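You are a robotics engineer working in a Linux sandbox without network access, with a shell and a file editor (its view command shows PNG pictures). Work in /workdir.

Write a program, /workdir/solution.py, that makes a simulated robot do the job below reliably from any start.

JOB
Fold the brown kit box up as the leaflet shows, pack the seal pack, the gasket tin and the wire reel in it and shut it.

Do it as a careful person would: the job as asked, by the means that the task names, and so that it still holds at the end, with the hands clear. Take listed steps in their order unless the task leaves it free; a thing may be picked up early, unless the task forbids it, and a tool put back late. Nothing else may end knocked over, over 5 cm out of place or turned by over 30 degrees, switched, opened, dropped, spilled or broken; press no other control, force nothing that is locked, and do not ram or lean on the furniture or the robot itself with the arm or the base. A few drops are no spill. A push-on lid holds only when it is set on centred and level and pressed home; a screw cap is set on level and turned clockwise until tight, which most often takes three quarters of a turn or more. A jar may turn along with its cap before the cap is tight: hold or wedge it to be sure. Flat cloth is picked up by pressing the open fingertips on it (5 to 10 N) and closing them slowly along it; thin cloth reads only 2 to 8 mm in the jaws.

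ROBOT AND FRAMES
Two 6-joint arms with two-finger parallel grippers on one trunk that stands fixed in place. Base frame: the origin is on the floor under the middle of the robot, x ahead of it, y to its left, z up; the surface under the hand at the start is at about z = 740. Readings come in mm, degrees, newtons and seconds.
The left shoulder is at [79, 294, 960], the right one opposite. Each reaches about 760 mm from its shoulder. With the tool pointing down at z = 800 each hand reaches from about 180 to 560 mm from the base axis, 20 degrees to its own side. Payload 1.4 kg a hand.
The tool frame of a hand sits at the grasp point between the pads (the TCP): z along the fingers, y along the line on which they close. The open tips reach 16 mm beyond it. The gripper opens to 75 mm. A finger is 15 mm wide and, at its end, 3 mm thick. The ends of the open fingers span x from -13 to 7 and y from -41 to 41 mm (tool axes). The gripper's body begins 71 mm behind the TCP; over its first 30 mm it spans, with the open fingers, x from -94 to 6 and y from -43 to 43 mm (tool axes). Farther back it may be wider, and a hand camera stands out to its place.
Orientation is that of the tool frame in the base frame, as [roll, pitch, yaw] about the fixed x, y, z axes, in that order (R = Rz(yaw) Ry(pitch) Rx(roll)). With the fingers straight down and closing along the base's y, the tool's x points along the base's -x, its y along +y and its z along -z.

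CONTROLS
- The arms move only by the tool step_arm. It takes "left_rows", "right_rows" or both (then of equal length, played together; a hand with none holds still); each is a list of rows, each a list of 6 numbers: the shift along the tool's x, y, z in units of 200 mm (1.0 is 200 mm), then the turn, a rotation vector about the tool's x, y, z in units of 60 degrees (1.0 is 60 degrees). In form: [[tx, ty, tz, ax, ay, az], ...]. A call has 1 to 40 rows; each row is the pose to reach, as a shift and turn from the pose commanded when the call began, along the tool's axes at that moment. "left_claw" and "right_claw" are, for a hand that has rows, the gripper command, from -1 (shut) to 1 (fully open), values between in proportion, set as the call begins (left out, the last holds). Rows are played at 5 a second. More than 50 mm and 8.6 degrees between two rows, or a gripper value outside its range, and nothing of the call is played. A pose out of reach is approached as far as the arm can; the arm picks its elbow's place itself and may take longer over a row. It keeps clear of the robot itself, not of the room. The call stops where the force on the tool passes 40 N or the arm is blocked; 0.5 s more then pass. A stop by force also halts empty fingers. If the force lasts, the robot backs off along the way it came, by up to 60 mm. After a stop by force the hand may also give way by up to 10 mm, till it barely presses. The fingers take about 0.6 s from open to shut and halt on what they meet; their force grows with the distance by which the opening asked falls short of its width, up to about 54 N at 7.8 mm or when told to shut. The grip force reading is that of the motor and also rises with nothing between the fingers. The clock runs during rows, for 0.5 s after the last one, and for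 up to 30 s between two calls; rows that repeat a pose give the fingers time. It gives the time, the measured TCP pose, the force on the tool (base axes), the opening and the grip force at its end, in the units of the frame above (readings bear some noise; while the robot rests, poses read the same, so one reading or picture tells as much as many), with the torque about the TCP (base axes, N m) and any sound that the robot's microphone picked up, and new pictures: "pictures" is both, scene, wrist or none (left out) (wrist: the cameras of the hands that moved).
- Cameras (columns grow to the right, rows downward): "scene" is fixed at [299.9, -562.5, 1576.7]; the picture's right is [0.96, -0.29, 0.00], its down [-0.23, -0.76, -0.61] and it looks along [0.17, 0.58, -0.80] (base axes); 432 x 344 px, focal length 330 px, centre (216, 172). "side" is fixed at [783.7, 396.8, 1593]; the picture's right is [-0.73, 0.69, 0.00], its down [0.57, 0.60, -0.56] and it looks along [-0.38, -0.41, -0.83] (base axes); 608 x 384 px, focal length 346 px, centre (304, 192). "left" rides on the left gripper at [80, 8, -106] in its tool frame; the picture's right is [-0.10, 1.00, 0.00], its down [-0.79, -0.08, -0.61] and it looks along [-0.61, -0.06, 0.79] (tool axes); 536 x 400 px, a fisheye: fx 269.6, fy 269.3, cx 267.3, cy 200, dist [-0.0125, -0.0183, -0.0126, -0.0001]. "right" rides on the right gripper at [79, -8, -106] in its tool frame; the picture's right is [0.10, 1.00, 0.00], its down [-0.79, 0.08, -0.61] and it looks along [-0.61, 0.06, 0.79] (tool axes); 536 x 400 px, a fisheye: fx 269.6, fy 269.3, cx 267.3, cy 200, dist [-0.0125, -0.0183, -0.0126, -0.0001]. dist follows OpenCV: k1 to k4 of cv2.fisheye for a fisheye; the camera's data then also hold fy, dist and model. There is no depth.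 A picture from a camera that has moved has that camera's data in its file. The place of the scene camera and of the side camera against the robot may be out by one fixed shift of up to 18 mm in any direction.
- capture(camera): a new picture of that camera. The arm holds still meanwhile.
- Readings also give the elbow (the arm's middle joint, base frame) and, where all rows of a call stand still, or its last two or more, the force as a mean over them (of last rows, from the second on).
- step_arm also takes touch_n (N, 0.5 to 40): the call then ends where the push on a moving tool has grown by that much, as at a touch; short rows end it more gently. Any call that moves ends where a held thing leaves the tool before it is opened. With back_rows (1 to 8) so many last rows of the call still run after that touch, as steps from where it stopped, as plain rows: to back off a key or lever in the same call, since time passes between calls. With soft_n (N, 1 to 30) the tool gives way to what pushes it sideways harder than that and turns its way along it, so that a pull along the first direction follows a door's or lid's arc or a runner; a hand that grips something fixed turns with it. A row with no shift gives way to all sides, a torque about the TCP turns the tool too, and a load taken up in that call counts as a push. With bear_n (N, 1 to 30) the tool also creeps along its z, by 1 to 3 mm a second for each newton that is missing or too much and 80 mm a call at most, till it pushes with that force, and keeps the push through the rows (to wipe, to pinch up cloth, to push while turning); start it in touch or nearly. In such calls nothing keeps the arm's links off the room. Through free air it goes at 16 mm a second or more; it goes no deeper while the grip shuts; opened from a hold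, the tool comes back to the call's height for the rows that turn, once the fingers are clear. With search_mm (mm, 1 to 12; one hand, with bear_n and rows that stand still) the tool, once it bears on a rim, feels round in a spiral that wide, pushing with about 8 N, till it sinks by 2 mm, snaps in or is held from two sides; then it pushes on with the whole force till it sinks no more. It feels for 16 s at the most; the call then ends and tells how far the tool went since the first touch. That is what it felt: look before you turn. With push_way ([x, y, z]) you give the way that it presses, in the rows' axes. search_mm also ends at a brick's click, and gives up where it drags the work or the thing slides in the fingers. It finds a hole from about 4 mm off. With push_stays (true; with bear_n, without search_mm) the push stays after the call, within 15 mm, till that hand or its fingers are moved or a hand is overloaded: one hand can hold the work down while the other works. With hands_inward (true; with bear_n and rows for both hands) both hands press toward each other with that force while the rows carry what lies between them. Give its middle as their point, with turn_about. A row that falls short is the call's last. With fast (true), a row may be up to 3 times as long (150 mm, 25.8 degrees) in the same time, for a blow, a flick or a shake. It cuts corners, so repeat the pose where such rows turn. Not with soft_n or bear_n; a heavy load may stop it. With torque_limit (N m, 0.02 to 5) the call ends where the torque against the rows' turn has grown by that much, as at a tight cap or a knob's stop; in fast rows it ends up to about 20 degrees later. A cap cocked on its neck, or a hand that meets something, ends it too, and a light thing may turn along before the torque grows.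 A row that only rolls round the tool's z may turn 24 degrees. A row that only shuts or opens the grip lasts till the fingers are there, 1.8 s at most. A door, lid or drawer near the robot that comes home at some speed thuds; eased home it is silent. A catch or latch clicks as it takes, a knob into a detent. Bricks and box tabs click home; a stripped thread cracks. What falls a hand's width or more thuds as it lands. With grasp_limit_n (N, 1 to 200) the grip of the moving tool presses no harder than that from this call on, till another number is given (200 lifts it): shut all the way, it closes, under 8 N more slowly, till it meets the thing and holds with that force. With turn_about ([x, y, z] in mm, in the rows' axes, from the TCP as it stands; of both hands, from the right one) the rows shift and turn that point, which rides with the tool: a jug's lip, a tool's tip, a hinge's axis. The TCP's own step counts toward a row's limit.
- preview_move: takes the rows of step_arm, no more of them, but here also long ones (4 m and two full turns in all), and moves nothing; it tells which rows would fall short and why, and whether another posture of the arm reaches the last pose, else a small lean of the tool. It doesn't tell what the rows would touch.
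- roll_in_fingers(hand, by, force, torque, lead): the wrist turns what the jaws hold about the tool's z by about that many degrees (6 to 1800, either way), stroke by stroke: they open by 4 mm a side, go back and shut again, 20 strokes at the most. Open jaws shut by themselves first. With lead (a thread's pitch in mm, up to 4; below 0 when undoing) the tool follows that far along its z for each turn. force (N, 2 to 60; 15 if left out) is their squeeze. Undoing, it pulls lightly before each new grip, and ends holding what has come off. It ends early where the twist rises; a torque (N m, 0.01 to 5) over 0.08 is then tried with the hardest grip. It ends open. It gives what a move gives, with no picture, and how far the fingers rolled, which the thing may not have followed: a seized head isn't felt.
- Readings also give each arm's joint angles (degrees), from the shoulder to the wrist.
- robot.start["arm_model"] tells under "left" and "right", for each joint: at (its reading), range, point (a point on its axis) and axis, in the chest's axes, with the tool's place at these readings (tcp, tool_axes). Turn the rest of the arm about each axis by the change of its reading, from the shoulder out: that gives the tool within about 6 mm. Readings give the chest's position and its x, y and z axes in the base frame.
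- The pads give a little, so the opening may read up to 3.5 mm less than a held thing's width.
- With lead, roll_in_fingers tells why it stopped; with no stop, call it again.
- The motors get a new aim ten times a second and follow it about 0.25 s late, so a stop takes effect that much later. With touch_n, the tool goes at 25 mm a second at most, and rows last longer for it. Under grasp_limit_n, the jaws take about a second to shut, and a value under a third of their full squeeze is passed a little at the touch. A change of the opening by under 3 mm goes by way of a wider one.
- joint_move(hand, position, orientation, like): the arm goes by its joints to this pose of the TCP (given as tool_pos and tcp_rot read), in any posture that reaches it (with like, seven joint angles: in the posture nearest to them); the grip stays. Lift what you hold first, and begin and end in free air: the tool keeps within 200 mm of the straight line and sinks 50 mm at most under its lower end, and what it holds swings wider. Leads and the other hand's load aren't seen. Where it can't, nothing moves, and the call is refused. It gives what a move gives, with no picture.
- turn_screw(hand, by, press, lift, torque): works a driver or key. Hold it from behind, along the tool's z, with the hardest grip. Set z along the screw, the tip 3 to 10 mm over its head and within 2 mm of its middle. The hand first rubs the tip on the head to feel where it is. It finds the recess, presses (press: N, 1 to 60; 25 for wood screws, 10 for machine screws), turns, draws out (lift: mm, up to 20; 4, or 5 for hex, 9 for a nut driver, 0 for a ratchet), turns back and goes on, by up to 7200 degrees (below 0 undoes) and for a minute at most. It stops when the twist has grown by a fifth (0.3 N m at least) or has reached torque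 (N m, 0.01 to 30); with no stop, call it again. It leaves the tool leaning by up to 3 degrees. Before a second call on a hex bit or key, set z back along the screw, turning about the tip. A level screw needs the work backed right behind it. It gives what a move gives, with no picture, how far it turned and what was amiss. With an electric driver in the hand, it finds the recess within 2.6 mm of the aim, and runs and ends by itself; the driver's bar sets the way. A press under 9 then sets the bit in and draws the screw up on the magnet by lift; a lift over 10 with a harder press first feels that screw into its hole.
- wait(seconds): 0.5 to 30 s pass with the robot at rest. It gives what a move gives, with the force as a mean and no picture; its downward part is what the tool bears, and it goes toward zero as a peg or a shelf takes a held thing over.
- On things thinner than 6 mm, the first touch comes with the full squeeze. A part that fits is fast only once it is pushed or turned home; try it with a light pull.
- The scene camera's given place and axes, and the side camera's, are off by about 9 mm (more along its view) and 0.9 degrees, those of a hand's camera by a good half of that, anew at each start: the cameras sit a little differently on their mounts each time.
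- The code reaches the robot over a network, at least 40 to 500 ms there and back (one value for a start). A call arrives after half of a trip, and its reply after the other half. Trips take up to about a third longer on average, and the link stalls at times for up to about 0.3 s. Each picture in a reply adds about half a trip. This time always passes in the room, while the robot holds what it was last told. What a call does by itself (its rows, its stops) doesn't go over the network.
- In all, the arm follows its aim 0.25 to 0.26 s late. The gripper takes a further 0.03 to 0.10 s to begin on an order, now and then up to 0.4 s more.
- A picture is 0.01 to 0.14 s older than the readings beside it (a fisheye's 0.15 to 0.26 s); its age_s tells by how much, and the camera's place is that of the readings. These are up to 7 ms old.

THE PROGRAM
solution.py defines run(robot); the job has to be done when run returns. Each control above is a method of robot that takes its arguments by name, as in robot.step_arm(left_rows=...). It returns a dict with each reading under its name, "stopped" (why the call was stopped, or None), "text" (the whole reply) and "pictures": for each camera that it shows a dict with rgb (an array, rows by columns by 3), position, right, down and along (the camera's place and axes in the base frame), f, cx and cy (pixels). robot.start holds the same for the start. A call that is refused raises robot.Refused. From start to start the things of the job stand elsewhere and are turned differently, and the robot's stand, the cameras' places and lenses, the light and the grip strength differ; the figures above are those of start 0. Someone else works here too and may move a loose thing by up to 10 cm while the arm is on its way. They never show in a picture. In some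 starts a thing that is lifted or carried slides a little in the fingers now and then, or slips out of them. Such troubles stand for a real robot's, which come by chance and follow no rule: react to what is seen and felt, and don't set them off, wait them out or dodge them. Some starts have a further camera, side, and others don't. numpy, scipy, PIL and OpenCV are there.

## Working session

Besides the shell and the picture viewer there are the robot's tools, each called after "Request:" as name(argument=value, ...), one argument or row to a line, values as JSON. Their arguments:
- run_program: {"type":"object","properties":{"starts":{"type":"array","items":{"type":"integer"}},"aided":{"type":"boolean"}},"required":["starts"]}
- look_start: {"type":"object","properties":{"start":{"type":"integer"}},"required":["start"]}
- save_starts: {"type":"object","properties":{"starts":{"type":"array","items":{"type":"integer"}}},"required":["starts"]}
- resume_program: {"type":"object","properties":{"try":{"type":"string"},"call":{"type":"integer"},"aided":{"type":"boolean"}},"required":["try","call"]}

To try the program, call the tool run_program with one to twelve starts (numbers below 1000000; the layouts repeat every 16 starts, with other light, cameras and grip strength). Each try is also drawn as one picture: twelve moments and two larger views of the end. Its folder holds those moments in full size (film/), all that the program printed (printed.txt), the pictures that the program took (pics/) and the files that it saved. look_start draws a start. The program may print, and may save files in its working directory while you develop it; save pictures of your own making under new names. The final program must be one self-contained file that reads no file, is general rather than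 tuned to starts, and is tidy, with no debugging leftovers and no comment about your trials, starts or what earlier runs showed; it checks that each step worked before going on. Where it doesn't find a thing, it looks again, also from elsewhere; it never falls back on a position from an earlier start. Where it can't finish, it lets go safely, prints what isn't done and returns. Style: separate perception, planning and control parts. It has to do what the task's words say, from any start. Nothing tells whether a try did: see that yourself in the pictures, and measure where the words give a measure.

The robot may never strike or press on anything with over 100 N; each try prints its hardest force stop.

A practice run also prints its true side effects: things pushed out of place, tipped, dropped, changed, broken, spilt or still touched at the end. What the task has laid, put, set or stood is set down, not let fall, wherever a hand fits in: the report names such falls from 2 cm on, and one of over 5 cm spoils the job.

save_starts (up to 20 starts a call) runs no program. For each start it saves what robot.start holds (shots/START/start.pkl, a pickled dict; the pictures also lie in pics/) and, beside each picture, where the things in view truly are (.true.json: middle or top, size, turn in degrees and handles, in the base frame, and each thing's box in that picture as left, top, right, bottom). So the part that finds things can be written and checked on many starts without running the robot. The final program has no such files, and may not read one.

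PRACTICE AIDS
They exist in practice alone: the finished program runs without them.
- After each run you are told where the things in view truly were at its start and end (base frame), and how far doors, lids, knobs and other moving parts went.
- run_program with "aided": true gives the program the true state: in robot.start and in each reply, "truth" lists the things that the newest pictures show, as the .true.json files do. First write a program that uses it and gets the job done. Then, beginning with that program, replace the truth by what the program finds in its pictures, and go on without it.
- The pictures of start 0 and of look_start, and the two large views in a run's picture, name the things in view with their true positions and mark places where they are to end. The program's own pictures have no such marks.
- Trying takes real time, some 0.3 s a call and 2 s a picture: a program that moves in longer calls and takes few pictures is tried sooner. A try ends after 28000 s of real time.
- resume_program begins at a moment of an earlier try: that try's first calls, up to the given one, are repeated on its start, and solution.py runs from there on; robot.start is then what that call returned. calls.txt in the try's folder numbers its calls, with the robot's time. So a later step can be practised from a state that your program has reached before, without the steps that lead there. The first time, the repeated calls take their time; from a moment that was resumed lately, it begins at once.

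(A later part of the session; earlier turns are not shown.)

Request:
resume_program(
  try="040_start12",
  call=353,
  aided=true,
)

```text
start 12: the program ran to its end; ended at 713 s after 86 calls; force stops 0; side effects: kit box front is still touched; kit box lid is still touched; picture: runs/042_start12/film.png
truly, at the start (base frame, mm): brown kit box middle [424.0, 27.0, 741.0], turned -175.0 degrees; seal pack middle [353.0, 302.0, 750.0], turned 137.0 degrees; brown kit box inside top [425.0, 25.0, 743.0], turned -175.0 degrees; gasket tin middle [560.0, 323.0, 749.0], turned 17.0 degrees; wire reel middle [328.0, -395.0, 749.0], turned -145.0 degrees; brown kit box right back ear middle [322.0, -88.0, 741.0], turned to 0.0 degrees (shut 90.0, open 0.0); brown kit box right side middle [314.0, 18.0, 741.0], turned to 0.0 degrees (shut 90.0, open 0.0); diaphragm middle [370.0, 575.0, 751.0], turned -90.0 degrees; brown kit box right lid wing middle [341.0, -191.0, 741.0], turned to 0.0 degrees (shut 90.0, open 0.0); scrap tray middle [430.0, 435.0, 752.0], turned -90.0 degrees; brown kit box back wall middle [433.0, -79.0, 741.0], turned to -0.0 degrees (shut 90.0, open 0.0); ring nut middle [325.0, 670.0, 748.0], turned -90.0 degrees; brown kit box right front ear middle [305.0, 125.0, 741.0], turned to -0.0 degrees (shut 90.0, open 0.0); brown kit box lid middle [441.0, -180.0, 741.0], turned to 0.0 degrees (shut 90.0, open 0.0); brown kit box front wall middle [416.0, 133.0, 741.0], turned to -0.0 degrees (shut 90.0, open 0.0); torn diaphragm middle [500.0, 575.0, 751.0], turned -90.0 degrees
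truly, at the end (base frame, mm): brown kit box middle [426.0, 51.0, 743.0], turned 179.0 degrees; seal pack middle [353.0, 302.0, 750.0], turned 137.0 degrees; gasket tin middle [560.0, 323.0, 749.0], turned 17.0 degrees; wire reel middle [328.0, -395.0, 749.0], turned -145.0 degrees; brown kit box front wall middle [427.0, 133.0, 766.0], turned to 89.5 degrees (shut 90.0, open 0.0); brown kit box inner wall middle [427.0, 126.0, 767.0], turned to 95.7 degrees (shut 90.0, open 0.0); brown kit box wall top middle [427.0, 130.0, 791.0], turned to 83.4 degrees (shut 90.0, open 0.0); brown kit box lid middle [425.0, -4.0, 861.0], turned to 38.9 degrees (shut 90.0, open 0.0); brown kit box back wall middle [425.0, -35.0, 769.0], turned to 77.8 degrees (shut 90.0, open 0.0); brown kit box left lid wing middle [511.0, 13.0, 855.0], turned to 80.3 degrees (shut 90.0, open 0.0); brown kit box left back ear middle [484.0, -26.0, 768.0], turned to 92.0 degrees (shut 90.0, open 0.0); brown kit box right back ear middle [367.0, -25.0, 768.0], turned to 91.8 degrees (shut 90.0, open 0.0); brown kit box right lid wing middle [341.0, 15.0, 855.0], turned to 82.0 degrees (shut 90.0, open 0.0); brown kit box lid flap middle [426.0, 48.0, 918.0], turned to 93.4 degrees (shut 90.0, open 0.0); brown kit box left side middle [512.0, 50.0, 768.0], turned to 91.1 degrees (shut 90.0, open 0.0); brown kit box right side middle [340.0, 52.0, 768.0], turned to 91.0 degrees (shut 90.0, open 0.0)
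truly, parts that move: brown kit box right back ear turns from 90 (shut) to 0 (open) degrees: 0 at the start, 0 to 109.4 on the way, 91.8 at the end; brown kit box right side turns from 90 (shut) to 0 (open) degrees: 0 at the start, 0 to 91.2 on the way, 91 at the end; brown kit box right lid wing turns from 90 (shut) to 0 (open) degrees: 0 at the start, 0 to 87.1 on the way, 82 at the end; brown kit box back wall turns from 90 (shut) to 0 (open) degrees: -0 at the start, -0 to 91.3 on the way, 77.8 at the end; brown kit box right front ear turns from 90 (shut) to 0 (open) degrees: -0 at the start, -0 to 89.6 on the way, 89.6 at the end; brown kit box lid turns from 90 (shut) to 0 (open) degrees: 0 at the start, 0 to 50.9 on the way, 38.9 at the end; brown kit box front wall turns from 90 (shut) to 0 (open) degrees: -0 at the start, -0 to 89.5 on the way, 89.5 at the end; brown kit box lid flap turns from 90 (shut) to 0 (open) degrees: 78.5 at the start, 78.5 to 162.8 on the way, 93.4 at the end
[355]  BW=16 LID=21 box427,42,0
  # 357 ['right hand out of reach, approached as far as the arm can: row 3 (row 3: joint 5 at its end (1 is at the shoulder); short by 6.0 mm and 0.0 degrees)']
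[359] in  box427,42,0
52.0 [361] 52 LID=24 FL=97 box427,42,0
41.9 [363] 42 LID=27 FL=113 box427,42,0
29.2 [365] 30 LID=34 FL=133 box427,42,0
13.7 [367] 16 FL=154 box427,42,0
[372] free LID=21 FL=94 box427,42,0
saved a at call 372
[374]   box426,43,0
[376]   box426,43,0
saved b at call 376
[378]  BW=17 LID=22 box427,51,0
r tip[   0.1 -150.    36.7] F[ 0.5 -0.4  0.1] [382] -150 BW=30 LID=31 box426,51,0 t3
r tip[   2.  -116.8   40.4] F[-0.5 -3.2  1.4] [386] -118 BW=47 LID=51 box427,51,0
r tip[  1.  -99.4  44.7] F[-1.3 -2.9  3.5] [390] -100 BW=60 LID=49 box427,51,0
r tip[  0.1 -77.3  44.9] F[-0.9 -3.9  2. ] [394] -83 BW=87 LID=29 box427,51,0
saved c at call 394
r tip[ -2.2 -79.1  35.1] F[-0.6 -2.1  3.2] [398] 62 LID=44 box426,51,0
r tip[ -2.5 -80.3  37.4] F[-2. -5.  5.] [402] 54 BW=91 LID=40 nW=86 box426,51,0
r tip[ -3.4 -83.7  40.6] F[-3.  -8.   6.4] [406] 46 nBE=92 box426,51,0
r tip[ -3.7 -86.8  44.7] F[ -1.  -11.7   9.2] [410] 38 nBE=98 fBE=98 box427,51,0
r tip[ -4.2 -89.5  49.5] F[ -2.9 -13.5  12.2] [414] 30 nBE=105 fBE=105 nW=85 box427,51,0
r tip[ -4.1 -91.8  54.8] F[ -4.2 -12.5  12. ] [418] 23 nBE=108 fBE=108 box427,51,0
[423] press nBE=109 fBE=109 nW=82 box427,51,0
[427] off nBE=92 fBE=92 BW=78 LID=39 box426,51,-1 t4
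[431] wait  box426,51,-1 t3
[435] wait  box426,51,-1 t2
[439] wait  box426,51,-1 t1
```

```bash
cd /workdir; ls; ls runs | tail -20
```

```text
dev
old
pics
runs
shots
solution.py
src
start0
v
023_start12
024_start12
025_start12
026_start12
027_start12
028_start12
029_start12
030_start12
031_start12
032_start12
033_start12
034_start12
035_start12
036_start12
037_start12
038_start12
039_start12
040_start12
041_start12
042_start12
```

```bash
cd /workdir; cat dev/man.py
```

```text
def tip(g,h,pt=TIP): return (g.box.inverse()@g.tool(h))(pt)
class Hold:
    def __init__(s,g,h,p,along,cam,N=16): s.__dict__.update(locals()); s.p=vec(p[0],p[1],3)
    def pose(s,dz=0,F=None): return at(s.g,s.p+dz*Z,s.along,s.cam,TIP,F)
    def press(s,fu=0,fv=0): return s.pose(0,(fu,fv,-s.N))
    def down(s): return [s.pose(0),s.press()]
    def up(s,dz=30):
        s.p[:2]=tip(s.g,s.h)[:2]; return [s.pose(0),s.pose(dz)]
HU=-20
def handle(g,t,push=0,bend=0,F=0):
    """pinch on the flap, lid at angle t"""
    d=vec(0,-cos(t),sin(t)); e=vec(0,-cos(t+bend),sin(t+bend))
    return at(g,vec(HU,-130.5,1.5)+153*d+14*e,-e+.1*X,(-1,0,0),TIP,-push*d+F*np.cross(d,X))
def lift_lid(g):
    H=Hold(g,'left',(0,-10),(.08,-.33,-1),(0,1,0),18); pt=(3,-38,16); F=7
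    R=lambda v,z,F=None,tilt=10: at(g,(0,v,z),(0.1,sin(tilt),-cos(tilt)),(-1,0,0),pt,F)
    g.travel({'left':H.pose(25),'right':R(-332,20)},{'right':75,'left':0})
    g.follow({'left':H.down(),'right':[R(-329,0),R(-328,0,(0,0,-3))]},step=6,hold=1)
    g.follow({'right':[R(-324,0,(0,F,-3))],'left':[H.press(0,-F*.4)]},step=8,hold=1); print(g.st('right',pt))
    def arc(t,f=F,n=1.):
        r=242-t*t/200
        return R(-81.5-r*cos(t),r*sin(t),(0,f*cos(t)+n*sin(t),n*cos(t)-f*sin(t)))
    g.follow({'right':[arc(3)]},step=5); print(g.st('right',pt))
    g.follow({'right':[arc(8),arc(14),arc(20),arc(28),arc(36,5),arc(40,4.5)]},step=10); print(g.st('right',pt),end=' '); g.peek()
    g.follow({'right':[arc(30,3,0),R(-338,70,None,30),R(-335,6,None,45)],'left':[H.press()]},step=25); g.peek('off')
    g.follow({'right':[R(-305,6,None,45),R(-290,50,None,45),handle(g,57)]},step=20); print(g.st('right'),end=' '); g.peek()
    g.follow({'right':[handle(g,57)]},{'right':1.5},hold=4); print(g.opening('right'),g.readings['right_gripper_force'])
    g.follow({'right':[handle(g,t,3,0,1) for t in (65,75,90)]},step=25); print(g.st('right'),end=' '); g.peek()
    return H
def stick(g,s,a,lean,F=0):
    R=turn(Y,s*a); c=vec(s*86.5,0,1.5); p=c+R@(vec(HU,-130.5,168.5)-c)
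    return at(g,p,(sin(lean),0,-cos(lean)),(-1,0,0),TIP,np.cross(Y,unit(p-c)*[1,0,1])*s*F)
def roll_sides(g,H):
    g.follow({'left':H.up()},step=12)
    for s,lean in ((1,14),(-1,38)):
        H=Hold(g,'left',(s*110,15),(.1,-.55,-1),(0,1,0),18)
        g.travel({'left':H.pose(25)}); g.follow({'left':H.down()},step=8)
        g.follow({'right':[stick(g,s,a,lean,2.5) for a in (8,16,24,32,40,48)]},step=15); g.wait(4); print(g.st('right'),end=' '); g.peek('roll')
        g.follow({'right':[stick(g,s,36,lean),stick(g,s,24,lean,-1)]},step=30); g.peek('rest')
        g.follow({'left':H.up(45)},step=12)
        g.follow({'right':[stick(g,s,12,lean+12*s),stick(g,s,0,lean+24*s)]},step=30); g.peek('back',('side','right'))
    H=Hold(g,'left',(0,20),(.08,-.5,-1),(0,1,0),14)
    g.travel({'left':H.pose(25)}); g.follow({'left':H.down()},step=8)
    g.follow({'right':[handle(g,t,0,max(0,50-t)) for t in (75,60,45,30,15,5,-2)]},step=30); g.wait(2); print(g.st('right'),end=' '); g.peek('down')
    g.follow({'right':[handle(g,t,0,b) for t,b in ((12,30),)]},{'right':40},hold=2)
    g.follow({'right':[handle(g,12,0,30)@Pose((0,0,-50))]}); g.follow({'left':H.up()},step=12); g.peek('free',('side','scene'))
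def sweep_side(g,s,top=160,w=50,v=35):
    lu=.1 if s>0 else .15; lv=.6; pt=(6,s*w/2,16)
    def S(p,F=None): return at(g,p,(lu,-lv,-1),(-lu if s>0 else 0,lv,0),pt,F)
    H0=vec(s*86.5,v,1.5); d=lambda t: vec(s*cos(t),0,sin(t)); n=lambda t: vec(-s*sin(t),0,cos(t))
    up=unit(vec(-lu,lv,1))
    def P(t):
        if t<=90: return S(H0+49*d(t)-1.5*n(t)-14*up, vec(-s*np.interp(t,(22,45,90),(6,4,3)),0,np.interp(t,(22,60,90),(1.5,1,0))))
        return S(H0+37*d(t)-2*n(t)-vec(0,7,0),3.5*n(t))
    H=Hold(g,'right',(-55 if s>0 else 20,-20),(.1,.62,-1),(-1,0,0),20)
    g.travel({'left':S(vec(s*142,v-8,45)),'right':H.pose(25)},{'left':w,'right':0})
    g.follow({'right':H.down(),'left':[S(vec(s*142,v-8,5))]},step=10,hold=1)
    g.follow({'left':[P(22)],'right':[H.press(s*2)]},step=8); print(g.st('left',pt))
    g.follow({'left':[P(t) for t in (30,40,52,65,78,90)]},step=8); print(g.st('left',pt),end=' '); g.peek()
    g.follow({'right':[H.press(s*1.5)]})
    steer(g,'left',[(P(t),g.box.R@np.column_stack([n(t),d(t),Y])) for t in (95,105,115,125,135,145,153,top)],vec(4,0,0),True)
    g.wait(5); print(g.st('left',pt),end=' '); g.peek()
    g.follow({'left':[S(H0+37*d(t)-5*n(t)) for t in (150,130,110)]+[S(vec(s*100,v,45)),S(vec(s*100,v+20,80))]},step=20)
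    g.follow({'right':H.up(40)},step=12); g.peek('free',('side','left')); retruth(g)

def steer(g,h,stops,f,show=False,most=12):
    k=g.kinematics[h]
    for pose,frame in stops:
        for _ in range(3):
            g.follow({h:[Push(pose,frame@f)]},step=8)
            err=pose(TIP)-g.tool(h)(TIP)
            if show: g.look('side'); print('  f',f,'e',frame.T@err,round(g.ang['far side']),round(g.ang['near side']))
            f=f+.6*frame.T@k.force_for(g.joints(h),err); f*=min(1,most/np.linalg.norm(f))
            if np.linalg.norm(err)<6: break
    return f
def ear_grip(s,t,a,sd=86):
    if s>0: r,cam,lean=44,t,np.interp(a,(0,90,140),(.35,.3,.15))
    else: r,cam,lean=27,-t,np.interp(a,(0,90,140),(.1,-.05,-.1))
    R=tool_axes((-s,-t*lean,0),(0,cam,0)); p=vec(s*(86.5+22),t*(78.2+r),1.5)
    return panel_pose(ear(s,t),{side(s):sd,ear(s,t):a})@Pose(p-R@TIP,R)
def fold_ears(g,t,top=150,which=(1,-1)):
    h,o=('left','right') if t>0 else ('right','left')
    H=Hold(g,o,(0,-t*102),(.1,t*.5,-1),(-1,0,0),14)
    for k,s in enumerate(which):
        P=lambda a,dz=0: g.box@ear_grip(s,t,a).shifted(dz*Z); a0=0 if s>0 else 14
        g.travel({h:P(a0,45),o:H.pose(25)} if k==0 else {h:P(a0,45)},{h:45,o:0})
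        g.follow({o:H.down() if k==0 else [],h:[P(a0)]},step=15)
        g.follow({h:[P(a0)]},{h:0},hold=3); g.peek('pinch'); print(g.opening(h))
        g.follow({h:[P(a) for a in (30,50,70,90)]},step=15); g.peek('90')
        g.follow({h:[P(a) for a in (110,125,top)]},step=12); g.wait(5); g.peek('top'); print(g.st(h),g.box.inverse()(P(top)(TIP)))
        g.follow({h:[P(a) for a in (120,100,85)]},step=20); g.follow({h:[P(85)]},{h:30},hold=1); g.follow({h:[P(85,50)]}); g.peek('free')
    g.follow({o:H.up(60)},step=15); g.peek('',('side',h))
def tip_box(g,top=36):
    H=Hold(g,'left',(0,110),(.08,-.6,-1),(-1,0,0),18)
    def P(a,dz=0,F=0):
        R=turn(X,-a); c=vec(0,81.5,1.5); p=c+R@(vec(-89,-35,28)-c)+dz*Z
        return at(g,p,turn(X,-a*.2)@vec(.1,.2,-1),(0,-1,0),TIP,F*R@Z)
    g.travel({'left':H.pose(25),'right':P(0,45)},{'left':0,'right':40})
    g.follow({'left':H.down(),'right':[P(0)]},step=10)
    g.follow({'right':[P(0)]},{'right':1.5},hold=4); print(g.opening('right'))
    g.follow({'right':[P(a,0,1.5) for a in (5,12,20,28,top)]},step=12); g.wait(4); print(g.st('right'),end=' '); g.peek('top')
    g.follow({'right':[P(a) for a in (24,12)]+[P(0,0,-2)]},step=15); g.peek('down')
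    g.follow({'right':[P(0)]},{'right':40},hold=2); g.follow({'right':[P(0,50)]}); g.peek('open')
    g.follow({'left':H.up(50)},step=12); g.peek('free',('side','left')); retruth(g)
def front_up(g):
    H=Hold(g,'right',(-20,-25),(.1,.6,-1),(-1,0,0),20); w=50; pt=(3,w/2,16); o=vec(0,0,0)
    L=lambda v,z,F=None,tilt=10: at(g,o+(0,v,z),(0.1,-sin(tilt),-cos(tilt)),(-1,0,0),pt,F)
    g.travel({'right':H.pose(60),'left':L(200,40,None,30)},{'left':w,'right':0})
    g.follow({'right':[H.pose(10)]})
    g.follow({'right':H.down(),'left':[L(198,3,None,35)]},step=6,hold=1); g.peek('in')
    def S(t,r,f): return L(81.5+r*cos(t)+2*sin(t),1.5+r*sin(t)-2*cos(t),(0,-f*sin(t),f*cos(t)),np.interp(t,(0,60,90),(40,40,20)))
    g.follow({'left':[L(172,3,(0,-1,0),40),S(20,86,1.5),S(45,86,1.5),S(70,86,1.8),S(88,86,2)]},step=12); print(g.st('left',pt),end=' '); g.peek()
    def O(a):
        d=vec(0,cos(a),sin(a)); n=vec(0,-sin(a),cos(a)); p=vec(0,81.5,50.4)+(38*d)-3*n
        return L(p[1],p[2],None,20),g.box.R@np.column_stack([n,d,X])
    for a in (110,130,150,170,190):
        f=steer(g,'left',[O(a)],vec(3.5,0,0) if a==110 else f,most=7); print(f,g.st('left',pt),end=' '); g.peek()
    g.wait(4)
    g.follow({'left':[O(a)[0] for a in (160,130,100)]+[L(135,100,None,20),L(150,130,None,20)]},step=20); g.peek('free',('side','left'))
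    return H
def roll_in(g):
    H=Hold(g,'right',(-20,-35),(.1,.62,-1),(-1,0,0),20); w=52; pt=(3,-w/2,16)
    L=lambda v,z,tilt,F=None: at(g,(0,v,z),(0.1,-sin(tilt),-cos(tilt)),(-1,0,0),pt,F and (0,)+F)
    g.travel({'right':H.pose(25),'left':L(130,80,28)},{'left':w,'right':0})
    g.follow({'right':H.down()},step=8)
    g.follow({'left':[L(108,84,28,(-1,0)),L(80,88,26,(-1.5,0)),L(52,82,22,(-2,-1))]},step=12); print(g.st('left',pt),end=' '); g.peek()
    g.follow({'left':[L(*k) for k in ((41,68,14,(-2,-4)),(37,53,6,(-.5,-5)),(36,40,0,(0,-5)),(38,26,0,(1,-5)))]},step=6,hold=1); print(g.st('left',pt),end=' '); g.peek()
    C=lambda v,z,F=None: at(g,(0,v,z),(.1,0,-1),(-1,0,0),TIP,F)
    g.follow({'left':[C(78,24)]},{'left':0},step=2,hold=6,grasp_limit_n=20); print(g.st('left'),g.opening('left'),end=' '); g.peek('shut')
    g.follow({'left':[C(78,24)]},{'left':0},hold=3,grasp_limit_n=200); print(g.st('left'),g.opening('left'),end=' '); g.peek('hard')
    g.follow({'left':[C(78,24)]},{'left':0},hold=3,grasp_limit_n=12); print(g.st('left'),g.opening('left'),end=' '); g.peek('soft')
    for f in (10,18,26):
        g.follow({'left':[C(78,20,(0,0,-f))]},step=5,hold=1); print(g.st('left'),g.opening('left'),end=' '); g.peek(f)
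    g.follow({'left':[C(78,18)]},{'left':30},hold=2,grasp_limit_n=200); g.follow({'left':[C(78,80)]}); g.peek('free',('side','left'))
    return H
def LA(bw,lid,fl=0,**k): return {'back wall':bw,'lid':lid,'flap':fl,**k}
def flap_grip(g,bw,lid,fl,back=0,u=-20,F=None):
    R=tool_axes((.1,1,0),(-1,0,0)); T=g.box@panel_pose('flap',LA(bw,lid,fl))@Pose(vec(u,-298-back,1.5)-R@TIP,R)
    return T if F is None else Push(T,g.box.R@vec(*F))
def wing_grip(g,s,a,A,lam=10,r=30,back=0):
    R=tool_axes((-s*sin(lam),cos(lam),0),(-s,0,0)); p=vec(s*(82+r),-248-back,1.5)
    return g.box@panel_pose(wing(s),dict(A,**{wing(s):a}))@Pose(p-R@TIP,R)
def redo_ears(g,top=157):
    t=-1; h='right'
    for s in (1,-1):
        P=lambda a,dz=0: g.box@ear_grip(s,t,a,89).shifted(dz*Z); a0=77
        g.travel({h:P(a0,45)},{h:30}); g.follow({h:[P(a0)]},step=15); g.follow({h:[P(a0)]},{h:0},hold=3)
        g.follow({h:[P(a) for a in (90,110,125,140,top)]},step=12); g.wait(5); g.peek('top')
        g.follow({h:[P(a) for a in (130,110,90)]},step=20); g.follow({h:[P(90)]},{h:30},hold=1); g.follow({h:[P(90,50)]}); g.peek('free')
def back_up(g):
    P=lambda *a,**k: flap_grip(g,*a,**k); h='right'
    g.travel({h:P(0,14,25,45)},{h:40}); g.follow({h:[P(0,14,25)]},step=15); g.follow({h:[P(0,14,25)]},{h:1.5},hold=3); print(g.opening(h))
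    g.follow({h:[P(15,14,20),P(30,14,10),P(45,14,5),P(60,14,0),P(75,14,0),P(90,14,-8)]},step=20); g.wait(4); g.peek('up')
    g.follow({h:[P(70,14,0),P(55,14,0)]},step=20); g.follow({h:[P(55,14,0)]},{h:40},hold=1); g.follow({h:[P(55,14,0,45)]}); g.peek('free',('side','right'))
def fold_wings(g):
    h='right'
    for s,a0,top,lam in ((-1,25,155,10),(1,0,145,10)):
        A=LA(g.ang['back wall'],g.ang['lid']); P=lambda a,back=0: wing_grip(g,s,a,A,lam,back=back)
        g.travel({h:P(a0/2,50)},{h:45}); g.follow({h:[P(a0/2)]},step=15); g.follow({h:[P(a0)]},{h:0},hold=3); print(g.opening(h),end=' '); g.peek('pinch')
        g.follow({h:[P(a) for a in (40,55,70,90)]},step=15); g.peek('90')
        g.follow({h:[P(a) for a in (110,125,top)]},step=12); g.wait(5); print(g.st(h),g.box.inverse()(P(top)(TIP)),end=' '); g.peek('top')
        g.follow({h:[P(a) for a in (120,100,85)]},step=20); g.follow({h:[P(85)]},{h:30},hold=1); g.follow({h:[P(85,60)]}); g.peek('free',('side','right'))
def fold_flap(g,top=135):
    P=lambda *a,**k: flap_grip(g,*a,u=-44,**k); h='right'; b,l=g.ang['back wall'],g.ang['lid']
    g.travel({h:P(b,l,0,45)},{h:45}); g.follow({h:[P(b,l,0)]},step=15); g.follow({h:[P(b,l,0)]},{h:0},hold=3); print(g.opening(h))
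    g.follow({h:[P(b*.7,l*.8,20),P(b*.4,l*.6,45),P(0,8,70),P(0,3,90,F=(0,0,-1)),P(0,0,110,F=(0,0,-2)),P(0,0,top,F=(0,0,-2))]},step=20); g.wait(4); print(g.st(h),end=' '); g.peek('top')
    g.follow({h:[P(0,3,110),P(0,8,85)]},step=20); g.follow({h:[P(0,8,85)]},{h:30},hold=1); g.follow({h:[P(0,8,85,50)]}); g.peek('free',('side','right'))
    T=lambda v,z,F=None,tilt=15: at(g,(0,v,z),(.1,sin(tilt),-cos(tilt)),(-1,0,0),TIP,F and (0,)+F)
    g.travel({h:T(-310,45)},{h:0})
    g.follow({h:[T(-295,36),T(-280,33,(1.5,-1)),T(-266,27,(2.5,-2.5),5),T(-256,17,(1.5,-4),0),T(-254,7,(0,-6),0),T(-256,17,(0,-2),0),T(-266,35,None,0),T(-300,55,None,0)]},step=12); g.peek('pressed',('side','right'))
def lid_point(g,bw,lid,tilt,F=None,r=130,gap=0):
    Q=panel_pose('lid',LA(bw,lid)); T=at(g,Q((0,-130.5-r,-1-gap)),(.1,sin(tilt),-cos(tilt)),(-1,0,0),(3,2,16))
    return T if F is None else Push(T,g.box.R@(Q.R@Z*F[0]+Y*F[1]))
def raise_back(g):
    h='right'; P=lambda *a,**k: lid_point(g,*a,**k)
    T=lambda v,z,tilt=48: at(g,(0,v,z),(.1,sin(tilt),-cos(tilt)),(-1,0,0))
    g.travel({h:T(-305,25)},{h:0}); g.follow({h:[T(-300,6),T(-275,6)]},step=10)
    g.follow({h:[P(b,l,48,(.8,0),r=r) for b,l,r in ((5,10,142),(20,12,140),(45,14,135),(70,16,130),(88,20,130))]},step=20); g.wait(4); print(g.st(h),end=' '); g.peek('up')
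    g.follow({h:[P(70,16,48),P(45,14,48),P(40,10,48,gap=20)]},step=20); g.peek('rest',('side','right'))
def squeeze_flap(g,w=16,hold=3):
    h='right'; A=LA(g.ang['back wall'],g.ang['lid']); Q=g.box@panel_pose('lid',A)
    def P(beta,w,a=34,back=0):
        R=tool_axes((.2,cos(beta),sin(beta)),(-1,0,0)); p=vec(-20,-283.5+a,-1)-back*R[:,2]
        return Q@Pose(p-R@vec(3,-w/2,16),R)
    g.travel({h:P(36,66,back=45)},{h:75}); g.follow({h:[P(36,66)]},step=15); g.peek('in',('side','right'))
    for beta,ww,a in ((33,52,34),(25,42,36),(15,30,40),(3,w,44)):
        g.follow({h:[P(beta,ww,a)]},{h:ww},step=4); print(g.opening(h),end=' '); g.peek(ww)
    g.wait(hold)
    g.follow({h:[P(15,40,40),P(33,66)]},{h:75},step=15); g.follow({h:[P(36,66,back=50)]}); g.peek('free',('side','right'))
def shut(g):
    h='right'; w=42; cams=('side','right','left')
    P=lambda v,z,t,F=None: at(g,(0,v,z),(.15,sin(t),-cos(t)),(-1,0,0),(3,-w/2,16),F and (0,)+F)
    g.follow({h:[P(-300,80,72),P(-290,38,72),P(-215,36,72)]},{h:w}); g.peek()
    for v,z,F in ((-150,34,(1,0)),(-118,33,(2,-.5)),(-100,33,(3.5,-1)),(-83,33,(5,-1.5))):
        g.follow({h:[P(v,z,72,F)]},step=10); print(g.st(h,(3,-w/2,16)),end=' '); g.peek(v,cams)
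    g.save('c')
    for t in (62,54,46,38,30,23):
        g.follow({h:[P(-83,33,t,(5,-4))]},step=8); print(g.st(h,(3,-w/2,16)),end=' '); g.peek(t,cams)
    g.follow({h:[P(-83,31,20,(4,-9))]},step=8); g.wait(5); g.peek('press',cams)
    g.follow({h:[P(-85,33,20),P(-100,90,20)]},step=12); g.peek('off',cams)
    for k in range(3): g.wait(10); g.peek('wait',cams)
```

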